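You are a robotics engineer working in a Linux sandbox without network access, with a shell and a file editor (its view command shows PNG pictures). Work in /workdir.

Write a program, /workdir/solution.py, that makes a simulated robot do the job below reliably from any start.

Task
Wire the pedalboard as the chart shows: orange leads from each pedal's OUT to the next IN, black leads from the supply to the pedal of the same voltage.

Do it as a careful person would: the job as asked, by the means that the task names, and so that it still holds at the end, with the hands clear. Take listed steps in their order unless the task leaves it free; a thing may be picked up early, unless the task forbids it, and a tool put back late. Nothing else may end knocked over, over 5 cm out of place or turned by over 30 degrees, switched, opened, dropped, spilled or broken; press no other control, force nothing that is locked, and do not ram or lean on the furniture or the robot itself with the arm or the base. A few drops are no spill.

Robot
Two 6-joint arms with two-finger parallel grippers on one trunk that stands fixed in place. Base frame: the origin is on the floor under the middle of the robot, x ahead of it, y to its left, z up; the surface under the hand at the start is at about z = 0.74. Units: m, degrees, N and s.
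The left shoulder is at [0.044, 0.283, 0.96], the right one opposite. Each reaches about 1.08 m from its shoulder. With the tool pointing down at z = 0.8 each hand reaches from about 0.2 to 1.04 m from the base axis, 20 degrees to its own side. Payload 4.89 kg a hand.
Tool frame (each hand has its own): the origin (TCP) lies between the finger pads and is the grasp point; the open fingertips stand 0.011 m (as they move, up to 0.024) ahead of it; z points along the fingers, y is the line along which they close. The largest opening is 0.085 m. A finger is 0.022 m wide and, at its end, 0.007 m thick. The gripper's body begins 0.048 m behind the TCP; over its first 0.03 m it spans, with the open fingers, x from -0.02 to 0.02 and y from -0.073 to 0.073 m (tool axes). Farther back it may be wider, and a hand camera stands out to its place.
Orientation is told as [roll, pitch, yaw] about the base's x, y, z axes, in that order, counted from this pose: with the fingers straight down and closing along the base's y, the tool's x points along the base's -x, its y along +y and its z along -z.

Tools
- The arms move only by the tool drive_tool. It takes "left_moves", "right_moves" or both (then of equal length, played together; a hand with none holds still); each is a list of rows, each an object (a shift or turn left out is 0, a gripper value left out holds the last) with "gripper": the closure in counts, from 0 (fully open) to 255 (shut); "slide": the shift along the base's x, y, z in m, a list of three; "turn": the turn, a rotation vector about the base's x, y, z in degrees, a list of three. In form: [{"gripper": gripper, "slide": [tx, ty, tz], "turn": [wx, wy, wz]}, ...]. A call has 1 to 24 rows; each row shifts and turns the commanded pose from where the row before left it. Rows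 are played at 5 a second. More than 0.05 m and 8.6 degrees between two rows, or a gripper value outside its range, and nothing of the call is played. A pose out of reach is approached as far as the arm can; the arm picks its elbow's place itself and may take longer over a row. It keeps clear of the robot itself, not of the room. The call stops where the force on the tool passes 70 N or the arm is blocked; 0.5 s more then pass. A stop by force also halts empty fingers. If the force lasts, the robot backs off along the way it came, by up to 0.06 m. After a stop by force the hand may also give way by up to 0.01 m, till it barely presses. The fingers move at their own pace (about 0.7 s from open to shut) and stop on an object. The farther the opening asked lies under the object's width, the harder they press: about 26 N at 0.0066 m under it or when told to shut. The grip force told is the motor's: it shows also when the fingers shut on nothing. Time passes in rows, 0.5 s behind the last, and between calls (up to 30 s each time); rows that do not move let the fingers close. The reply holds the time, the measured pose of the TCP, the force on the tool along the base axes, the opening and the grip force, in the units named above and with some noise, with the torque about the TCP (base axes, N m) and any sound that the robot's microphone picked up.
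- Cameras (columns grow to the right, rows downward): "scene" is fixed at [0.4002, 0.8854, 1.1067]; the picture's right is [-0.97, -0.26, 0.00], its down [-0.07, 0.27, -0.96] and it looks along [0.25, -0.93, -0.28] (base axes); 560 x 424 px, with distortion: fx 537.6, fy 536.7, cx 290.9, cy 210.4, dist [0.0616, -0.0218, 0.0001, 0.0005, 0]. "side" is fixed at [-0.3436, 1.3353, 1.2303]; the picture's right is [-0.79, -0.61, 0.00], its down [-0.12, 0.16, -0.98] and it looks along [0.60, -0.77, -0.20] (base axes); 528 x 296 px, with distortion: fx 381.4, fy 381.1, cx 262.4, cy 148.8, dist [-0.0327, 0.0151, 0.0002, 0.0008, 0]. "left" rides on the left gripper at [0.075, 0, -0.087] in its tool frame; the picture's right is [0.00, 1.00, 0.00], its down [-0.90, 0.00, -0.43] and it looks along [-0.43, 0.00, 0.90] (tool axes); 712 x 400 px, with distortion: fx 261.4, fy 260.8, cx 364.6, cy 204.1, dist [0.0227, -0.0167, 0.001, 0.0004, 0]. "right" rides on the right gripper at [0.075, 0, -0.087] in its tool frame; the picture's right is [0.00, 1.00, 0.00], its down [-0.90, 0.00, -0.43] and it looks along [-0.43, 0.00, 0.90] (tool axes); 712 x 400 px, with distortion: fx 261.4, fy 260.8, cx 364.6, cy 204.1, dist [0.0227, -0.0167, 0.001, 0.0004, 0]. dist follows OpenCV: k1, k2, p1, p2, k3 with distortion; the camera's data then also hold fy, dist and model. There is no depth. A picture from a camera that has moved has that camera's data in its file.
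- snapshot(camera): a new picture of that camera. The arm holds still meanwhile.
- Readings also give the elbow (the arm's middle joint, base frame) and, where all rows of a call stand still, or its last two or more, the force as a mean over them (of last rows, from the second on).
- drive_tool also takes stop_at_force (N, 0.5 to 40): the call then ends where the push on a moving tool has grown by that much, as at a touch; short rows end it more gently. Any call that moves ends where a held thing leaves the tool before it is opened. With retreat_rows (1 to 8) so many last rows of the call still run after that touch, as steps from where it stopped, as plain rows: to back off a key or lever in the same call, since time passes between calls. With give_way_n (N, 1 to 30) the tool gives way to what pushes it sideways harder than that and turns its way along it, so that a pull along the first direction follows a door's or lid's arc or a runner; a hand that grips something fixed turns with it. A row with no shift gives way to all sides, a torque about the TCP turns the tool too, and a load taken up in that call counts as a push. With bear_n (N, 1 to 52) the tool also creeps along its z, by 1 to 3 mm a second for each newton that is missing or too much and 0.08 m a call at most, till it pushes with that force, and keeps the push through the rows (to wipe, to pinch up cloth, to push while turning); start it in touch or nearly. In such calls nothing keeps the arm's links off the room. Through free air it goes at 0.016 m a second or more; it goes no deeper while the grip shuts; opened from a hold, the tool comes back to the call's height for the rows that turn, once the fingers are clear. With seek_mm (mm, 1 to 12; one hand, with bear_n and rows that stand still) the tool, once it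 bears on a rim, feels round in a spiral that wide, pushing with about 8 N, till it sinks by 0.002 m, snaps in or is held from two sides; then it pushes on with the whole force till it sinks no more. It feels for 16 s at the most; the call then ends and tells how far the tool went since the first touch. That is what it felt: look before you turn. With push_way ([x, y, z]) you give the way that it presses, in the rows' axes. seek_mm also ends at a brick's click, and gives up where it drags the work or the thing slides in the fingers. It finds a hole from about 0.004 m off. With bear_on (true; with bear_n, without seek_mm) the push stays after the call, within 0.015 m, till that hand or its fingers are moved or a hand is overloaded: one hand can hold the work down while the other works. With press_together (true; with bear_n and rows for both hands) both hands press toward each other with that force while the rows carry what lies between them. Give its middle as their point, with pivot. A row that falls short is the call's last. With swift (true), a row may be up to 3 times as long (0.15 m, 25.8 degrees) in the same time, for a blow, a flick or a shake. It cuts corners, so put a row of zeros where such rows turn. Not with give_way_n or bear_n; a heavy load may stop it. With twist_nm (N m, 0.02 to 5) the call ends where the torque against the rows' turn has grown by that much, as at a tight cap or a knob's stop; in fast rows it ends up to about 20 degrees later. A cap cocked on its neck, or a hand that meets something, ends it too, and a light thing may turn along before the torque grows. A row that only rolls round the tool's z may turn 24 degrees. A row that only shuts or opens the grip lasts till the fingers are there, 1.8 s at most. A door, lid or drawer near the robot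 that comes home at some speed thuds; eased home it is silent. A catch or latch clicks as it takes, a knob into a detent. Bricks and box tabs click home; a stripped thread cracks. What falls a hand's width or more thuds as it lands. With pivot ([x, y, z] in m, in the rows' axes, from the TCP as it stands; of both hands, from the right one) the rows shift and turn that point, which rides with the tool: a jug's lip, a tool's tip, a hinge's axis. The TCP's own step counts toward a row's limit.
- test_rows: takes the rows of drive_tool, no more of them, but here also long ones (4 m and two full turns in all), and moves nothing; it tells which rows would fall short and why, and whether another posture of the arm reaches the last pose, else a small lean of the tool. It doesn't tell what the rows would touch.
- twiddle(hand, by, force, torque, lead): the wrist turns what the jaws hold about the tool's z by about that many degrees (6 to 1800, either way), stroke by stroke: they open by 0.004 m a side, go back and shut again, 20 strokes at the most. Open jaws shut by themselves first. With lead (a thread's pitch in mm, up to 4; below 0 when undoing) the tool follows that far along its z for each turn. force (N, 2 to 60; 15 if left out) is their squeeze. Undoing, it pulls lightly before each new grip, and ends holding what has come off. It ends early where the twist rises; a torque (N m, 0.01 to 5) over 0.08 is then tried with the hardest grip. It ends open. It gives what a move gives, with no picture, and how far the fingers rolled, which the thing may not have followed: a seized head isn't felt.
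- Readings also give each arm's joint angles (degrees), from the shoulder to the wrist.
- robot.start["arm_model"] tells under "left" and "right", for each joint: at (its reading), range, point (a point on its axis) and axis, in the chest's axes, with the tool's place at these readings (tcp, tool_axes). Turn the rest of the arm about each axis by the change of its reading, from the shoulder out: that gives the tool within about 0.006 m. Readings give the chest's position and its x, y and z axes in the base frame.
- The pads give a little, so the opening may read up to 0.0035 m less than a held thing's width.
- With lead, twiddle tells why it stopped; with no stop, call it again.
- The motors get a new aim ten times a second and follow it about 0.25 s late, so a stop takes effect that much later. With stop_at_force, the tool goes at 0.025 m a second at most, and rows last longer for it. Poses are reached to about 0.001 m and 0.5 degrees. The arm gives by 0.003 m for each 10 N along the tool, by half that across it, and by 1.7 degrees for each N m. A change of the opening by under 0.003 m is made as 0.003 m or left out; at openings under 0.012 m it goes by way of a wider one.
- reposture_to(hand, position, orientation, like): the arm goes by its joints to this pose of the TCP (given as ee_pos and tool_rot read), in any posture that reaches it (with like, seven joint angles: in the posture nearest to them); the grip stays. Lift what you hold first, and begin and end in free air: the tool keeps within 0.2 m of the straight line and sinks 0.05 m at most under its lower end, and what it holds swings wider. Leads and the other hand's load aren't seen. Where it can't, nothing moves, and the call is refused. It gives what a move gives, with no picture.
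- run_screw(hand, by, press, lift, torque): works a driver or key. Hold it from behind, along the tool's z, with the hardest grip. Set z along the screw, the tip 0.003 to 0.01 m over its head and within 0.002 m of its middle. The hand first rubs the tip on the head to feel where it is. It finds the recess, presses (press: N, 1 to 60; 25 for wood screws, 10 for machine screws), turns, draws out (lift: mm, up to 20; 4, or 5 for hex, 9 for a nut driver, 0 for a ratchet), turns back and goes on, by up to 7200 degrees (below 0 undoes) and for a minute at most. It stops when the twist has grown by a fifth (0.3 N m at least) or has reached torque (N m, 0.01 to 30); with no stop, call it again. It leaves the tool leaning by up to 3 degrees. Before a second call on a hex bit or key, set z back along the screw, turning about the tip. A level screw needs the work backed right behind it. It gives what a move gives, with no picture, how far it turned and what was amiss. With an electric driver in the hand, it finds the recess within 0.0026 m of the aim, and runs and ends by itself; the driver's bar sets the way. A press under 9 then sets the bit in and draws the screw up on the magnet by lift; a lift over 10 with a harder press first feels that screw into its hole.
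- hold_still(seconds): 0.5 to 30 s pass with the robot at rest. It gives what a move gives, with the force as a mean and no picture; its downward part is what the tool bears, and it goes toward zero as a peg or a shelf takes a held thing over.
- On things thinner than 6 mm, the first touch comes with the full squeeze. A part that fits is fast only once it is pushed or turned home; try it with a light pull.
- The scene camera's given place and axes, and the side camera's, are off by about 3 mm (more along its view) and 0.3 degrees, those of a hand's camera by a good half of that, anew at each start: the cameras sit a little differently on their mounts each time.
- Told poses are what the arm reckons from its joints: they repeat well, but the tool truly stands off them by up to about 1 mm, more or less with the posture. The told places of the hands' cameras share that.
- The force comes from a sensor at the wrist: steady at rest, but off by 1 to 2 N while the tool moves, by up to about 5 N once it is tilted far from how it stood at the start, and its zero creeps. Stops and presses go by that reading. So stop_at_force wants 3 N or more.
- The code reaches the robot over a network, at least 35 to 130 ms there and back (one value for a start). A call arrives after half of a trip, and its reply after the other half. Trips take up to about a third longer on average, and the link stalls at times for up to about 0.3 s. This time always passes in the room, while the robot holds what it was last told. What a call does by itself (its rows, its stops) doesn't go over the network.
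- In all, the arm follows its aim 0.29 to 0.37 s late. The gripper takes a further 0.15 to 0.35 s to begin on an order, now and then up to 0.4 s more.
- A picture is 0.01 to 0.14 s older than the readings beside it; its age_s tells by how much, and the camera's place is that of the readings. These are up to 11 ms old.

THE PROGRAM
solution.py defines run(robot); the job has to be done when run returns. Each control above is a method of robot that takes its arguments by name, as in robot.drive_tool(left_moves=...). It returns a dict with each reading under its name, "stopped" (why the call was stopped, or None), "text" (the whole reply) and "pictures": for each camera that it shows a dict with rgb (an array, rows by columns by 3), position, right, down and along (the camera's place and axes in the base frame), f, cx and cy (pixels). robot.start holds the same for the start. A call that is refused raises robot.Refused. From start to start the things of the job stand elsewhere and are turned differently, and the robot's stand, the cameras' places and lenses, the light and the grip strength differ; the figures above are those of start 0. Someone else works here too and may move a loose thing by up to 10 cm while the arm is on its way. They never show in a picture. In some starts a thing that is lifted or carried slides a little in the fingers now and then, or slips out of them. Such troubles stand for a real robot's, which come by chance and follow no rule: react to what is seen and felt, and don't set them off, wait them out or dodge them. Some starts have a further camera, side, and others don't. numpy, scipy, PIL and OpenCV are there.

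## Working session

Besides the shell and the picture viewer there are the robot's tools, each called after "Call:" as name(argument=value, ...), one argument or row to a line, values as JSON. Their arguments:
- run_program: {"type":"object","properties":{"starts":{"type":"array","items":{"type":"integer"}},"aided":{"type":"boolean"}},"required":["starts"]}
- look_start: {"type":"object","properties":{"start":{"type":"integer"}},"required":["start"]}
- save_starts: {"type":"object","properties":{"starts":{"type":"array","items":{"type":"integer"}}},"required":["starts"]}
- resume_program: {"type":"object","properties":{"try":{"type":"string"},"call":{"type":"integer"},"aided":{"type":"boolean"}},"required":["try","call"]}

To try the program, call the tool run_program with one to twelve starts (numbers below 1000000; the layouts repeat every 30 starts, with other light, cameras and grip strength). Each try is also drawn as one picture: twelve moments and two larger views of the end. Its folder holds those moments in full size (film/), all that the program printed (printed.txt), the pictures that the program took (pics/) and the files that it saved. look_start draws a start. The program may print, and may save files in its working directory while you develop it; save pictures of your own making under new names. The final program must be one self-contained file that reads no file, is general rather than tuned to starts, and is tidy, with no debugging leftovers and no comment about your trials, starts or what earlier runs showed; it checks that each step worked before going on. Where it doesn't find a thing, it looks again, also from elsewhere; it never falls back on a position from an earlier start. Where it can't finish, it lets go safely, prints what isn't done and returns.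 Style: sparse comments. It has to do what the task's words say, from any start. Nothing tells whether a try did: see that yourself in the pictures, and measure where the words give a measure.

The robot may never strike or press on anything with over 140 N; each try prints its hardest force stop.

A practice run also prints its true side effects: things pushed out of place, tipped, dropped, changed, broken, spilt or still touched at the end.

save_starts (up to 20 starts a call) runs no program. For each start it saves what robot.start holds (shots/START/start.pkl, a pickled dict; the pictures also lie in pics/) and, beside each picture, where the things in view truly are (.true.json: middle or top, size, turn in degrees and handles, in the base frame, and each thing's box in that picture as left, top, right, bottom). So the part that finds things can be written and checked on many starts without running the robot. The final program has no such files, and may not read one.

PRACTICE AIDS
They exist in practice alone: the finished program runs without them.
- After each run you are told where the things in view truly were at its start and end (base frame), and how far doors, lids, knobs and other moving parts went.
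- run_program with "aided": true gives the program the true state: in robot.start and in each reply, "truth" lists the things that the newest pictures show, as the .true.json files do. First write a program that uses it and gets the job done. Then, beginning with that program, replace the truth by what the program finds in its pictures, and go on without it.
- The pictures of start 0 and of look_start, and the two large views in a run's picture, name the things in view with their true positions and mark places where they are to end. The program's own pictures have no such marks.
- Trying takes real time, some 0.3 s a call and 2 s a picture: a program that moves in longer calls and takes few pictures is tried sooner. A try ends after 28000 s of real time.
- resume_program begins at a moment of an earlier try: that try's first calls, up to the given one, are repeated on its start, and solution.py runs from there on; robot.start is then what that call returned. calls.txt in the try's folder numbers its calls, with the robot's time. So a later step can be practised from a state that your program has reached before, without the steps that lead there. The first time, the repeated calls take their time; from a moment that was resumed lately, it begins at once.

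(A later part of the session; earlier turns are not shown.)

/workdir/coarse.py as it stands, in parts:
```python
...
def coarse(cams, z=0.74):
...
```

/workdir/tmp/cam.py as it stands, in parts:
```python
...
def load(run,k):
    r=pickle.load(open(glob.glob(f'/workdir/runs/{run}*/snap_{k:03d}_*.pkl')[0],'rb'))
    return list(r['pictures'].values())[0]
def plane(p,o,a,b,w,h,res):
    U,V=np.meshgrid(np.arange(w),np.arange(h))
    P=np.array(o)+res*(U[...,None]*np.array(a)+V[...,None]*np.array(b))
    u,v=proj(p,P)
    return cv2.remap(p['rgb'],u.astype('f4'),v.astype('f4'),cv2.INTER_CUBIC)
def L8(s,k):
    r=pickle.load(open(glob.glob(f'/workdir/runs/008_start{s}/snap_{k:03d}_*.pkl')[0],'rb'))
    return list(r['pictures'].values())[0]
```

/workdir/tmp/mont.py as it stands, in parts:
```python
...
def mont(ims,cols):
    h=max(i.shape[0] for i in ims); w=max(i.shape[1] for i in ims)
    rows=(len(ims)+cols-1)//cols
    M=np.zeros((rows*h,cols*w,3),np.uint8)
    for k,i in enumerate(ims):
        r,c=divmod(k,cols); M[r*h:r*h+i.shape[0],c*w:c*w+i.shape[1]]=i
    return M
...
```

View /workdir/tmp/a.png

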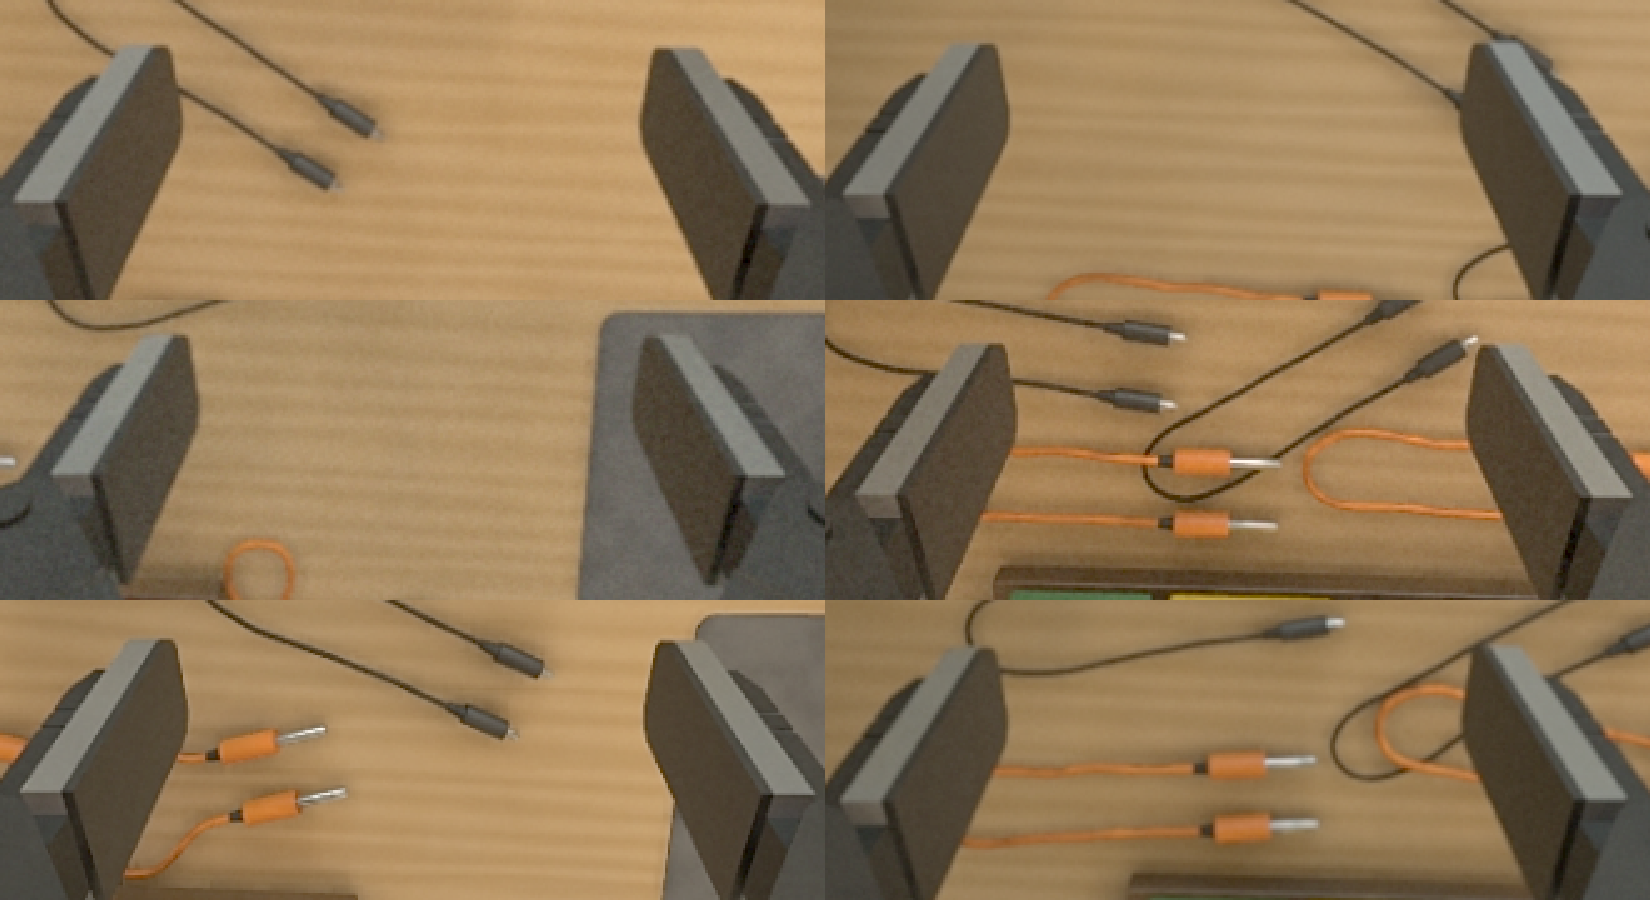

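```bash
cd /workdir; ls; ls tmp runs | head -80; cat base.py coarse.py; cat tmp/cam.py tmp/ortho.py tmp/mont.py tmp/pics.py
```

```text
base.py
coarse.py
pics
runs
shots
solution.py
start0
tmp
runs:
003_start0
004_start0
005_start29
005_start4
005_start7
006_start17
006_start21
006_start24
006_start4
006_start5
006_start9
007_start0
008_start0
008_start1
008_start10
008_start11
008_start2
008_start3
008_start4
008_start5
008_start6
008_start7
008_start8
008_start9

tmp:
a.png
b.png
c.py
cam.py
m_left_0.png
m_left_12.png
m_left_18.png
m_left_24.png
m_left_6.png
m_right_0.png
m_right_12.png
m_right_18.png
m_right_24.png
m_right_6.png
m_scene_0.png
m_scene_12.png
m_scene_18.png
m_scene_24.png
m_scene_6.png
mont.py
o_0.png
o_1.png
ortho.py
pics.py
import numpy as np, cv2, pickle
from scipy.spatial.transform import Rotation as Rot
R0 = np.diag([-1., 1., -1.])
def rpy(r, p, y): return Rot.from_euler('xyz', [r, p, y], degrees=True).as_matrix() @ R0
class Bot:
    def __init__(s, robot):
        s.r = robot; s.st = robot.start; s.n = 0
    def pos(s, h): return np.array(s.st[h + '_ee_pos'], float)
    def rot(s, h): return rpy(*s.st[h + '_tool_rot'])
    def rows(s, h, p, R=None, step=0.048, turn=8.4, p0=None, Rs=None):
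        d = np.array(p, float) - (s.pos(h) if p0 is None else p0)
        w = np.zeros(3) if R is None else Rot.from_matrix(R @ (s.rot(h) if Rs is None else Rs).T).as_rotvec(degrees=True)
        n = int(max(1, np.ceil(np.linalg.norm(d) / step), np.ceil(np.linalg.norm(w) / turn)))
        return [{'slide': (d / n).tolist(), 'turn': (w / n).tolist()} for _ in range(n)]
    def drive(s, h, rows, **kw):
        for i in range(0, len(rows), 24):
            s.st = s.r.drive_tool(**{h + '_moves': rows[i:i + 24]}, **kw)
            if s.st['stopped']: break
        return s.st
    def go(s, h, p, R=None, grip=None, step=0.048, **kw):
        rows = s.rows(h, p, R, step)
        if grip is not None: rows[0]['gripper'] = grip
        return s.drive(h, rows, **kw)
    def snap(s, c, name=None):
        r = s.r.snapshot(camera=c); p = r['pictures'][c]
        s.n += 1
        pickle.dump(r, open(f'snap_{s.n:03d}_{name or c}.pkl', 'wb'))
        return p
def project(cam, P):
    c = (np.asarray(P) - cam['position']) @ np.array([cam['right'], cam['down'], cam['along']]).T
    z = np.maximum(c[..., 2], 1e-3)
    x, y = c[..., 0] / z, c[..., 1] / z
    k1, k2, p1, p2, k3 = cam['dist']
    r2 = x * x + y * y
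    d = 1 + r2 * (k1 + r2 * (k2 + r2 * k3))
    u = cam['f'] * (x * d + 2 * p1 * x * y + p2 * (r2 + 2 * x * x)) + cam['cx']
    v = cam['fy'] * (y * d + p1 * (r2 + 2 * y * y) + 2 * p2 * x * y) + cam['cy']
    return np.stack([np.where(r2 < 3.2, u, -99), v], -1)
def coarse(cams, z=0.74):
    res = 0.004
    X, Y = np.meshgrid(np.arange(0.45, 1.05, res), np.arange(-0.65, 0.65, res), indexing='ij')
    maps = np.zeros((4,) + X.shape, 'f4')
    for c in cams:
        uv = project(c, np.stack([X, Y, X * 0 + z + 0.058], -1)).astype('f4')
        im = cv2.remap(c['rgb'], uv, None, cv2.INTER_LINEAR).astype('f4') + 4
        r, g, b = im[..., 0], im[..., 1], im[..., 2]
        m = [(g < 0.42 * r) & (b > 0.55 * g) & (r > 60), (b > 1.35 * r) & (b > 1.1 * g) & (b > 50), (g > 0.72 * r) & (b < 0.3 * g) & (r > 70), (g > 1.3 * r) & (g > 1.25 * b) & (g > 40)]
        maps = np.maximum(maps, np.array(m, 'f4'))
    maps = [cv2.blur(m, (24, 30)) for m in maps]
    best = (0,)
    for a in np.radians(np.arange(-20, 20.1, 1)):
        s = sum(cv2.warpAffine(m, np.array([[1, 0, k * 0.1075 * np.cos(a) / res], [0, 1, -k * 0.1075 * np.sin(a) / res]]), m.shape[::-1], flags=cv2.WARP_INVERSE_MAP + 1) for m, k in zip(maps, (2, 1, -1, -2)))
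        i = np.unravel_index(s.argmax(), s.shape)
        if s[i] > best[0]: best = (s[i], X[i] - 0.058 * np.cos(a), Y[i] - 0.058 * np.sin(a), a)
    return best
import pickle,cv2,numpy as np,json,glob
from mont import mont
from ortho import proj
def ray(p,u,v):
    K=np.array([[p['f'],0,p['cx']],[0,p['fy'],p['cy']],[0,0,1]])
    xy=cv2.undistortPointsIter(np.array([[[u,v]]],float),K,np.array(p['dist'],float),None,None,(3,30,1e-9))[0,0]
    d=xy[0]*np.array(p['right'])+xy[1]*np.array(p['down'])+np.array(p['along'])
    return d/np.linalg.norm(d)
def tri(obs):
    A=np.zeros((3,3));b=np.zeros(3)
    for p,u,v in obs:
        d=ray(p,u,v);M=np.eye(3)-np.outer(d,d);A+=M;b+=M@p['position']
    X=np.linalg.solve(A,b)
    return X,[np.round(np.array(proj(p,X))-(u,v),1) for p,u,v in obs]
def load(run,k):
    r=pickle.load(open(glob.glob(f'/workdir/runs/{run}*/snap_{k:03d}_*.pkl')[0],'rb'))
    return list(r['pictures'].values())[0]
def plane(p,o,a,b,w,h,res):
    U,V=np.meshgrid(np.arange(w),np.arange(h))
    P=np.array(o)+res*(U[...,None]*np.array(a)+V[...,None]*np.array(b))
    u,v=proj(p,P)
    return cv2.remap(p['rgb'],u.astype('f4'),v.astype('f4'),cv2.INTER_CUBIC)
def L8(s,k):
    r=pickle.load(open(glob.glob(f'/workdir/runs/008_start{s}/snap_{k:03d}_*.pkl')[0],'rb'))
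    return list(r['pictures'].values())[0]
import pickle,cv2,numpy as np,json
from mont import mont
def proj(p,P):
    R=np.array([p['right'],p['down'],p['along']])
    c=(P-np.array(p['position']))@R.T
    x=c[...,0]/c[...,2]; y=c[...,1]/c[...,2]
    k1,k2,p1,p2,k3=p['dist']; r2=x*x+y*y
    d=1+k1*r2+k2*r2**2+k3*r2**3
    xd=x*d+2*p1*x*y+p2*(r2+2*x*x); yd=y*d+p1*(r2+2*y*y)+2*p2*x*y
    u=p['f']*xd+p['cx']; v=p['fy']*yd+p['cy']
    bad=(c[...,2]<0.01)|(r2>3.2)
    return np.where(bad,-99,u),np.where(bad,-99,v)
def ortho(p,z,x0=0.3,x1=0.95,y0=-0.55,y1=0.55,res=0.002):
    X,Y=np.meshgrid(np.arange(x1,x0,-res),np.arange(y1,y0,-res),indexing='ij')
    u,v=proj(p,np.stack([X,Y,X*0+z],-1))
    return cv2.remap(p['rgb'],u.astype('f4'),v.astype('f4'),cv2.INTER_LINEAR)
if __name__=='__main__':
    ims=[]
    for s in range(30):
        S=pickle.load(open(f'../shots/{s}/start.pkl','rb'))
        T=json.load(open(f'../shots/{s}/pics/000_left.true.json'))['things']
        z=min(t['foot_top_z'][0] for t in T if 'foot_top_z' in t)
        a=ortho(S['pictures']['left'],z); b=ortho(S['pictures']['right'],z)
        ym=(S['left_ee_pos'][1]+S['right_ee_pos'][1])/2; k=int((0.55-ym)/0.002)
        a[:,k:]=b[:,k:]
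        im=a[:,:,::-1].copy(); cv2.putText(im,f'{s} z={z}',(5,20),0,0.7,(0,255,255),2); ims.append(im)
    cv2.imwrite('o_0.png',mont(ims[:15],3)); cv2.imwrite('o_1.png',mont(ims[15:],3))
import pickle,cv2,numpy as np,sys
def mont(ims,cols):
    h=max(i.shape[0] for i in ims); w=max(i.shape[1] for i in ims)
    rows=(len(ims)+cols-1)//cols
    M=np.zeros((rows*h,cols*w,3),np.uint8)
    for k,i in enumerate(ims):
        r,c=divmod(k,cols); M[r*h:r*h+i.shape[0],c*w:c*w+i.shape[1]]=i
    return M
if __name__=='__main__':
  for cam in ['scene','left','right']:
    for b in range(0,30,6):
        ims=[]
        for s in range(b,b+6):
            S=pickle.load(open(f'shots/{s}/start.pkl','rb'))
            im=S['pictures'][cam]['rgb'][:,:,::-1].copy()
            cv2.putText(im,str(s),(5,20),0,0.7,(0,255,255),2)
            ims.append(im)
        cv2.imwrite(f'tmp/m_{cam}_{b}.png',mont(ims,3 if cam=='scene' else 2))
import sys,cv2,glob
from mont import mont
run=glob.glob(f'/workdir/runs/{sys.argv[1]}*')[0]
fs=[f for f in sorted(glob.glob(run+'/pics/*.png')) if '/000_' not in f]
a,b=int(sys.argv[2]),int(sys.argv[3]); cols=int(sys.argv[4]) if len(sys.argv)>4 else 2
ims=[]
for k,f in list(enumerate(fs))[a:b]:
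    im=cv2.imread(f)
    if 'left' in f or 'right' in f: im=im[::-1,::-1].copy()
    im=(255*(im/255.)**0.75).astype('u1')
    cv2.putText(im,f'{k} '+f.split('/')[-1],(5,15),0,0.5,(0,255,255),1); ims.append(im)
print(len(fs))
cv2.imwrite('/workdir/tmp/a.png',mont(ims,cols))
```

View /workdir/start0/pics/000_scene.png

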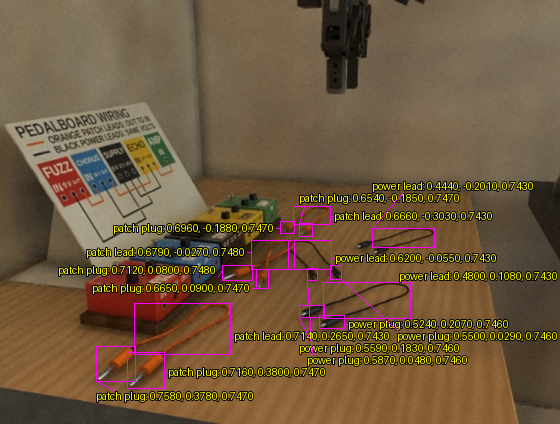

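```bash
cd /workdir; cat solution.py | sed -n 60,140p; cd tmp; cat > v1.py <<'E'
from cam import *
import sys
s=int(sys.argv[1])
ims=[L8(s,k)['rgb'][:,:,::-1] for k in (1,2,3,4,5,6,7,10)]
cv2.imwrite('a.png',mont(ims,2))
E
python3 v1.py 0
```

```text
        a=b.rows('left',pl,Rl); c=b.rows('right',pr,Rr); n=max(len(a),len(c))+1
        if grip is not None: a[0]['gripper']=c[0]['gripper']=grip
        b.st=robot.drive_tool(left_moves=a+Z*(n-len(a)),right_moves=c+Z*(n-len(c)))
        print(b.st['left_ee_pos'],b.st['right_ee_pos'],b.st['stopped'])
    R=rpy(0,10,0)
    both([0.39,0.24,0.98],[0.39,-0.26,0.98],R,R); b.snap('left'); b.snap('right')
    both([0.63,0.22,0.98],[0.63,-0.24,0.98],R,R); c=[b.snap('left'), b.snap('right')]
    sc,x,y,a=coarse(c+[robot.start['pictures'][k] for k in ('left','right')]); print(sc,x,y,a)
    R=rpy(0,-35,0)
    both([x-0.07,y+0.14,0.85],[x-0.07,y-0.14,0.85],R,R); b.snap('left'); b.snap('right')
    both([x-0.05,y+0.0,0.845],[x-0.12,y-0.30,0.90],R,rpy(0,-25,30)); b.snap('left'); b.snap('right')
    both([x-0.12,y+0.30,0.90],[x-0.05,y+0.0,0.845],rpy(0,-25,-30),R); b.snap('left'); b.snap('right')
    R=rpy(0,0,0)
    both([0.42,0.24,0.90],[0.42,-0.26,0.90],R,R,210); b.snap('left'); b.snap('right')
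```

View /workdir/tmp/a.png

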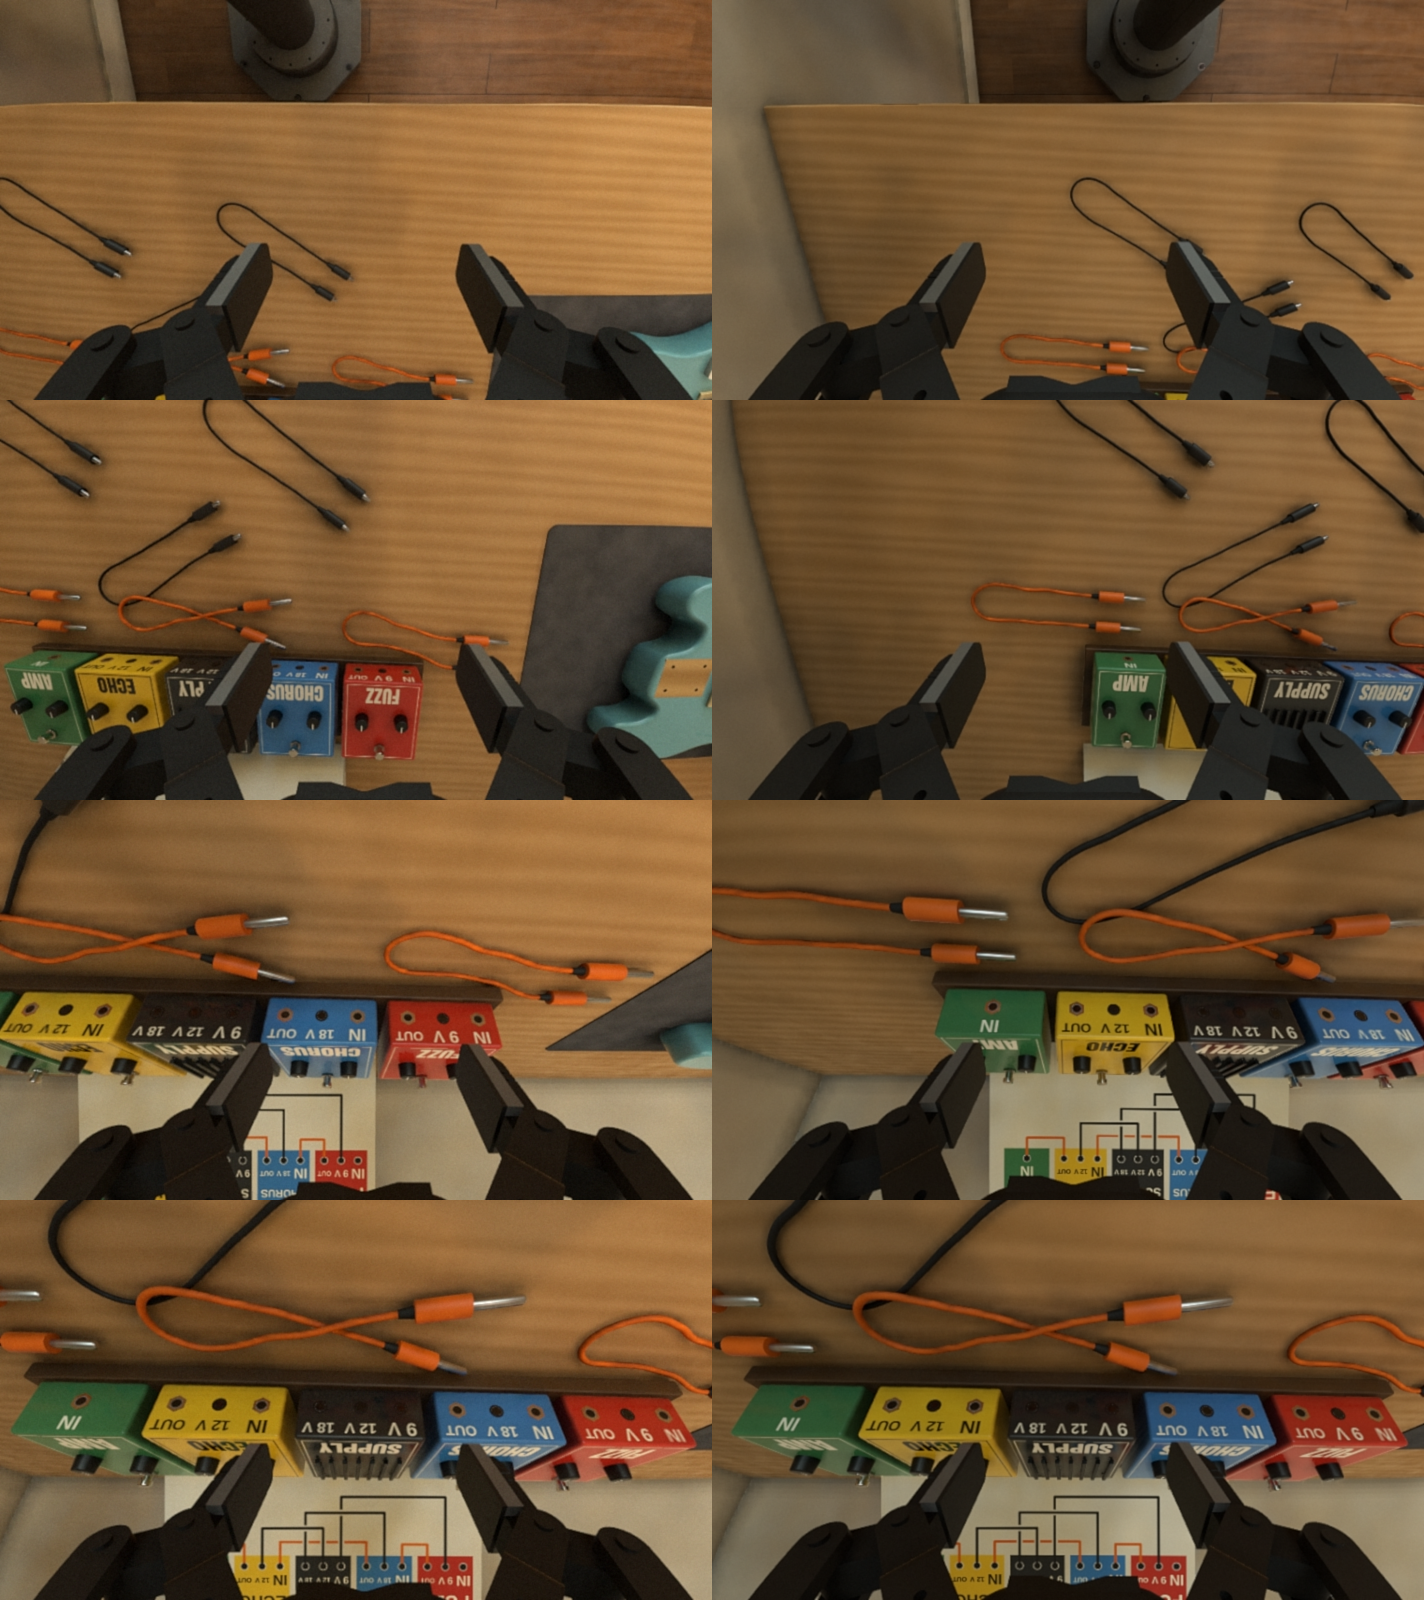

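```bash
cd /workdir; ls runs/008_start0 runs/008_start0/pics | head -50; cat runs/008_start0/pics/$(ls runs/008_start0/pics | grep json | sed -n 7p); echo; python3 - <<'E'
import json
T=json.load(open('shots/0/pics/000_scene.true.json'))
print(T['things'][:3])
E
cd tmp; cat > v2.py <<'E'
from cam import *
import sys
sys.path.insert(0,'..')
from coarse import coarse
ims=[]
for s in range(12):
    sc,x,y,a=coarse([L8(s,3),L8(s,4)])
    n=np.array([np.cos(a),np.sin(a),0]); t=np.array([-np.sin(a),np.cos(a),0])
    o=np.array([x,y,0.81])+0.017*n+0.30*t
    ims.append(plane(L8(s,7),o,-t,[0,0,-1],1500,170,0.0004)[:,:,::-1])
cv2.imwrite('a.png',mont(ims[:8],1))
E
python3 v2.py
```

```text
runs/008_start0:
calls.txt
film
film.png
pics
printed.txt
snap_001_left.pkl
snap_002_right.pkl
snap_003_left.pkl
snap_004_right.pkl
snap_005_left.pkl
snap_006_right.pkl
snap_007_left.pkl
snap_008_right.pkl
snap_009_left.pkl
snap_010_right.pkl
snap_011_left.pkl
snap_012_right.pkl
solution.py

runs/008_start0/pics:
000_left.json
000_left.png
000_right.json
000_right.png
000_scene.json
000_scene.png
000_side.json
000_side.png
002_left.json
002_left.png
003_right.json
003_right.png
005_left.json
005_left.png
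006_right.json
006_right.png
009_left.json
009_left.png
010_right.json
010_right.png
012_left.json
012_left.png
013_right.json
013_right.png
015_left.json
015_left.png
016_right.json
016_right.png
019_left.json
{"position": [0.573, 0.2197, 1.0788], "right": [-0.0009, 1.0, -0.0021], "down": [0.9639, 0.0014, 0.266], "along": [0.266, -0.0018, -0.9639], "f": 261.4, "cx": 364.6, "cy": 204.1, "fy": 260.8, "dist": [0.0227, -0.0167, 0.001, 0.0004, 0], "model": "radial", "age_s": 0.028}
[{'name': 'patch lead', 'centre': [0.714, 0.265, 0.743], 'corners': [[0.681, 0.204, 0.742], [0.71, 0.194, 0.742], [0.756, 0.344, 0.747], [0.714, 0.346, 0.747]], 'top_z': 0.747, 'box': [134, 303, 230, 354]}, {'name': 'patch plug', 'centre': [0.716, 0.38, 0.747], 'size': [0.014, 0.014, 0.072], 'yaw': 1.0, 'tilt': 90, 'foot_top_z': [0.74, 0.754], 'box': [127, 352, 164, 388]}, {'name': 'patch plug', 'centre': [0.758, 0.378, 0.747], 'size': [0.014, 0.014, 0.072], 'yaw': 4.0, 'tilt': 90, 'foot_top_z': [0.74, 0.754], 'box': [96, 346, 135, 381]}]Traceback (most recent call last):
  File "/workdir/tmp/v2.py", line 7, in <module>
    sc,x,y,a=coarse([L8(s,3),L8(s,4)])
             ~~~~~~^^^^^^^^^^^^^^^^^^^
  File "/workdir/tmp/../coarse.py", line 13, in coarse
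    X, Y = np.meshgrid(np.arange(0.45, 1.05, res), np.arange(-0.65, 0.65, res), indexing='ij')
           ^^
NameError: name 'np' is not defined
```

View /workdir/tmp/a.png

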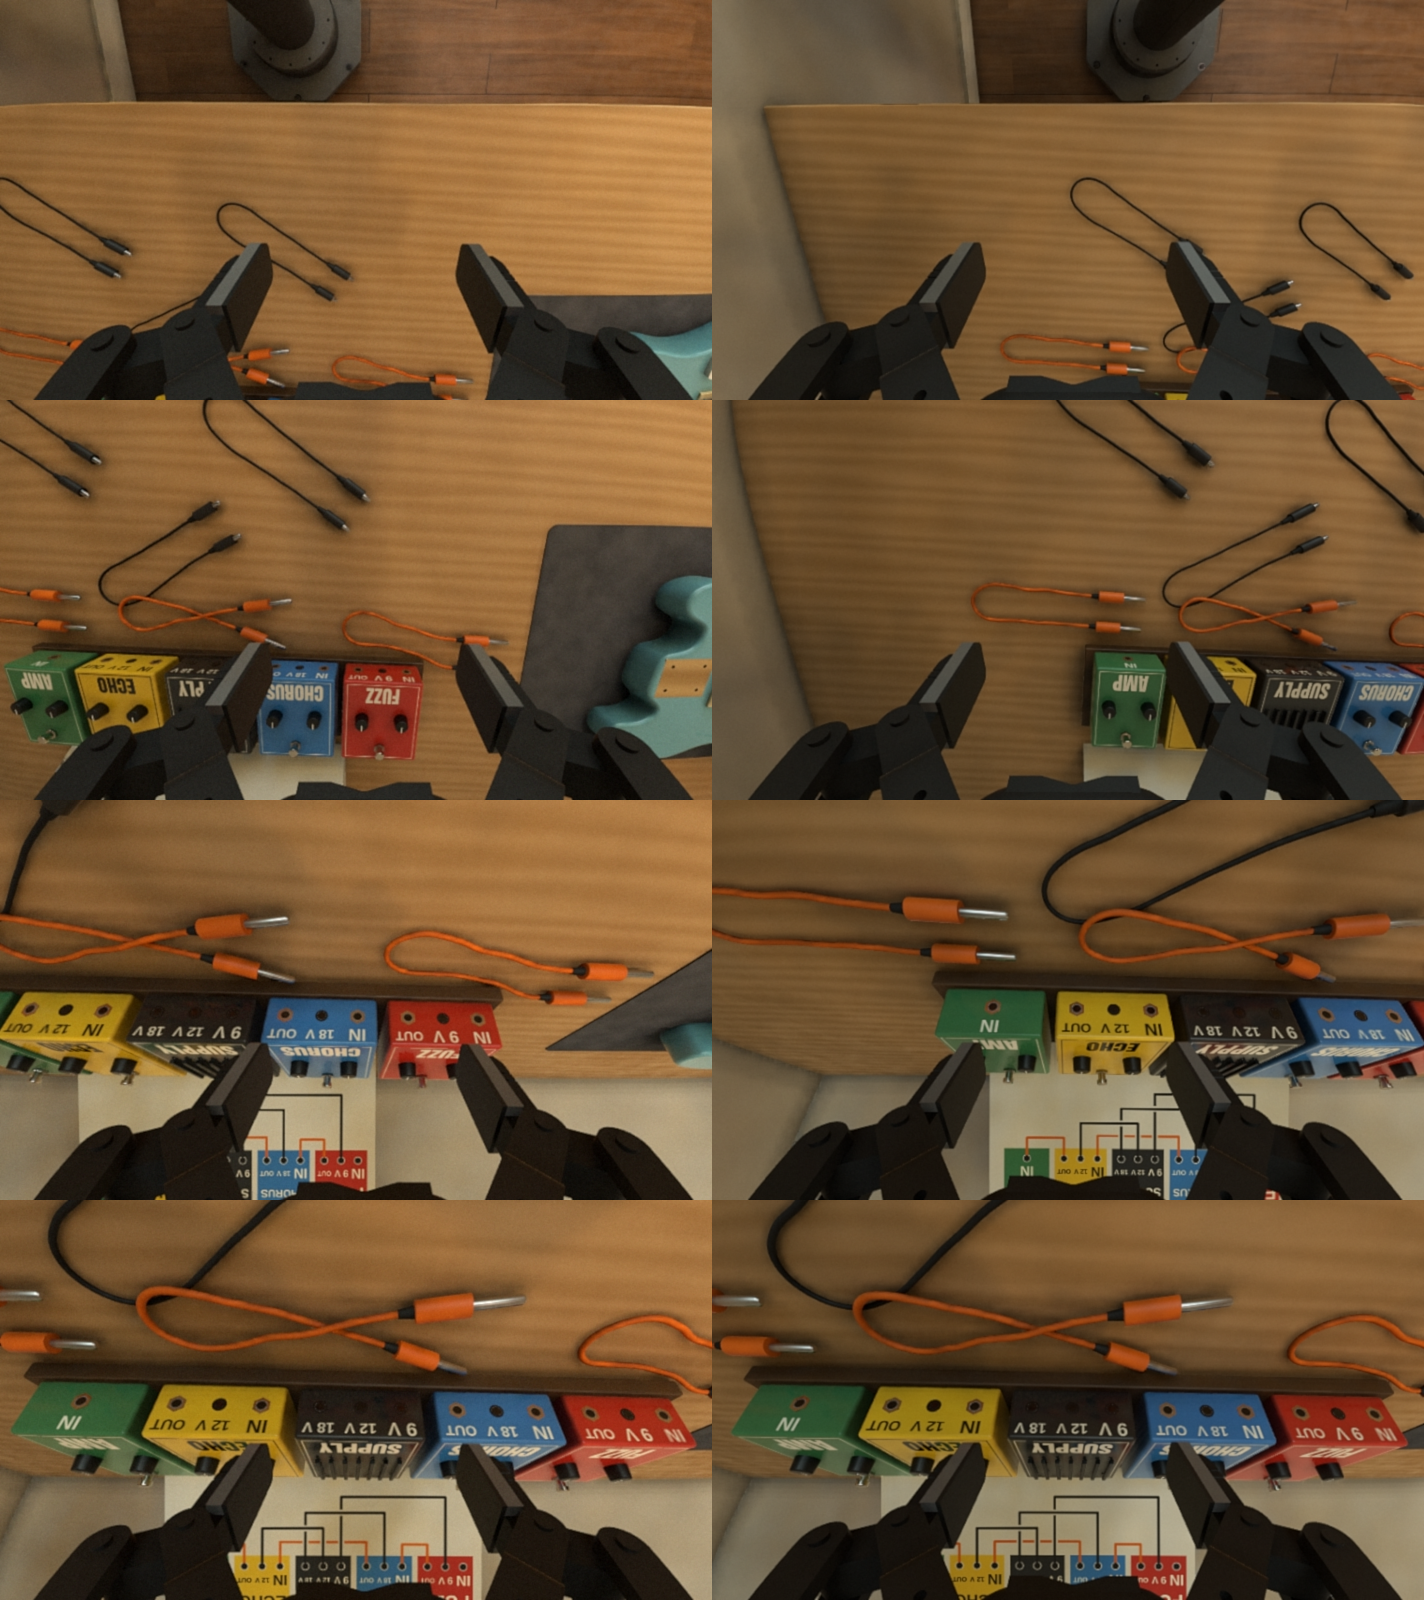

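```bash
cd /workdir; cat > vis.py <<'E'
import itertools

import cv2
import numpy as np
from scipy import ndimage
from scipy.spatial.transform import Rotation

UP = np.array([0.0, 0.0, 1.0])
TABLE = 0.74
JACK_HEIGHT = 0.0357
PEDAL_PITCH = 0.1075
JACK_PITCH = 0.032
PEDALS = {'FUZZ': 2, 'CHORUS': 1, 'SUPPLY': 0, 'ECHO': -1, 'AMP': -2}


def heading(angle):
    return np.stack([np.cos(angle), np.sin(angle), 0 * angle], -1)


def wrap(angle):
    return (angle + np.pi) % (2 * np.pi) - np.pi


def project(pic, points):
    c = (np.asarray(points) - pic['position']) @ np.array([pic['right'], pic['down'], pic['along']]).T
    z = np.maximum(c[..., 2], 1e-3)
    x, y = c[..., 0] / z, c[..., 1] / z
    k1, k2, p1, p2, k3 = pic['dist']
    r2 = x * x + y * y
    d = 1 + r2 * (k1 + r2 * (k2 + r2 * k3))
    u = pic['f'] * (x * d + 2 * p1 * x * y + p2 * (r2 + 2 * x * x)) + pic['cx']
    v = pic['fy'] * (y * d + p1 * (r2 + 2 * y * y) + 2 * p2 * x * y) + pic['cy']
    return np.where(r2[..., None] < 3.2, np.stack([u, v], -1), -99.0)


def sample(image, uv, outside=0.0):
    return ndimage.map_coordinates(image, [uv[..., 1], uv[..., 0]], order=1, cval=outside)


def rectify(pic, points):
    return cv2.remap(pic['rgb'], project(pic, points).astype('f4'), None, cv2.INTER_LINEAR).astype('f4')


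def find_board(pics):
    """Rough place of the middle of the row of jack faces, from the pedals' coloured tops."""
    res = 0.004
    x, y = np.meshgrid(np.arange(0.45, 1.05, res), np.arange(-0.65, 0.65, res), indexing='ij')
    tops = np.zeros((4,) + x.shape, 'f4')
    for pic in pics:
        r, g, b = np.moveaxis(rectify(pic, np.stack([x, y, 0 * x + TABLE + 0.058], -1)) + 4, -1, 0)
        tops = np.maximum(tops, np.array([
            (g < 0.42 * r) & (b > 0.55 * g) & (r > 60), (b > 1.35 * r) & (b > 1.1 * g) & (b > 50),
            (g > 0.72 * r) & (b < 0.3 * g) & (r > 70), (g > 1.3 * r) & (g > 1.25 * b) & (g > 40)], 'f4'))
    tops = [cv2.blur(top, (24, 30)) for top in tops]
    best = (0.0, None)
    for yaw in np.radians(np.arange(-20, 20.1)):
        total = 0
        for top, place in zip(tops, (2, 1, -1, -2)):
            step = place * PEDAL_PITCH / res
            shift = np.array([[1, 0, step * np.cos(yaw)], [0, 1, -step * np.sin(yaw)]])
            total = total + cv2.warpAffine(top, shift, top.shape[::-1], flags=cv2.WARP_INVERSE_MAP + 1)
        i = np.unravel_index(total.argmax(), total.shape)
        if total[i] > best[0]:
            best = (total[i], np.array([x[i] - 0.042 * np.cos(yaw), y[i] - 0.042 * np.sin(yaw), yaw]))
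    return best
E
cd tmp; cat > v2.py <<'E'
from cam import *
import sys
sys.path.insert(0,'..')
from vis import *
ims=[]
for s in range(12):
    sc,(x,y,a)=find_board([L8(s,3),L8(s,4)])
    n=np.array([np.cos(a),np.sin(a),0]); t=np.array([-np.sin(a),np.cos(a),0])
    o=np.array([x,y,0.81])+0.30*t
    ims.append(plane(L8(s,7),o,-t,[0,0,-1],1500,150,0.0004)[:,:,::-1])
cv2.imwrite('a.png',mont(ims[:6],1))
E
python3 v2.py
```

```text
(no output)
```

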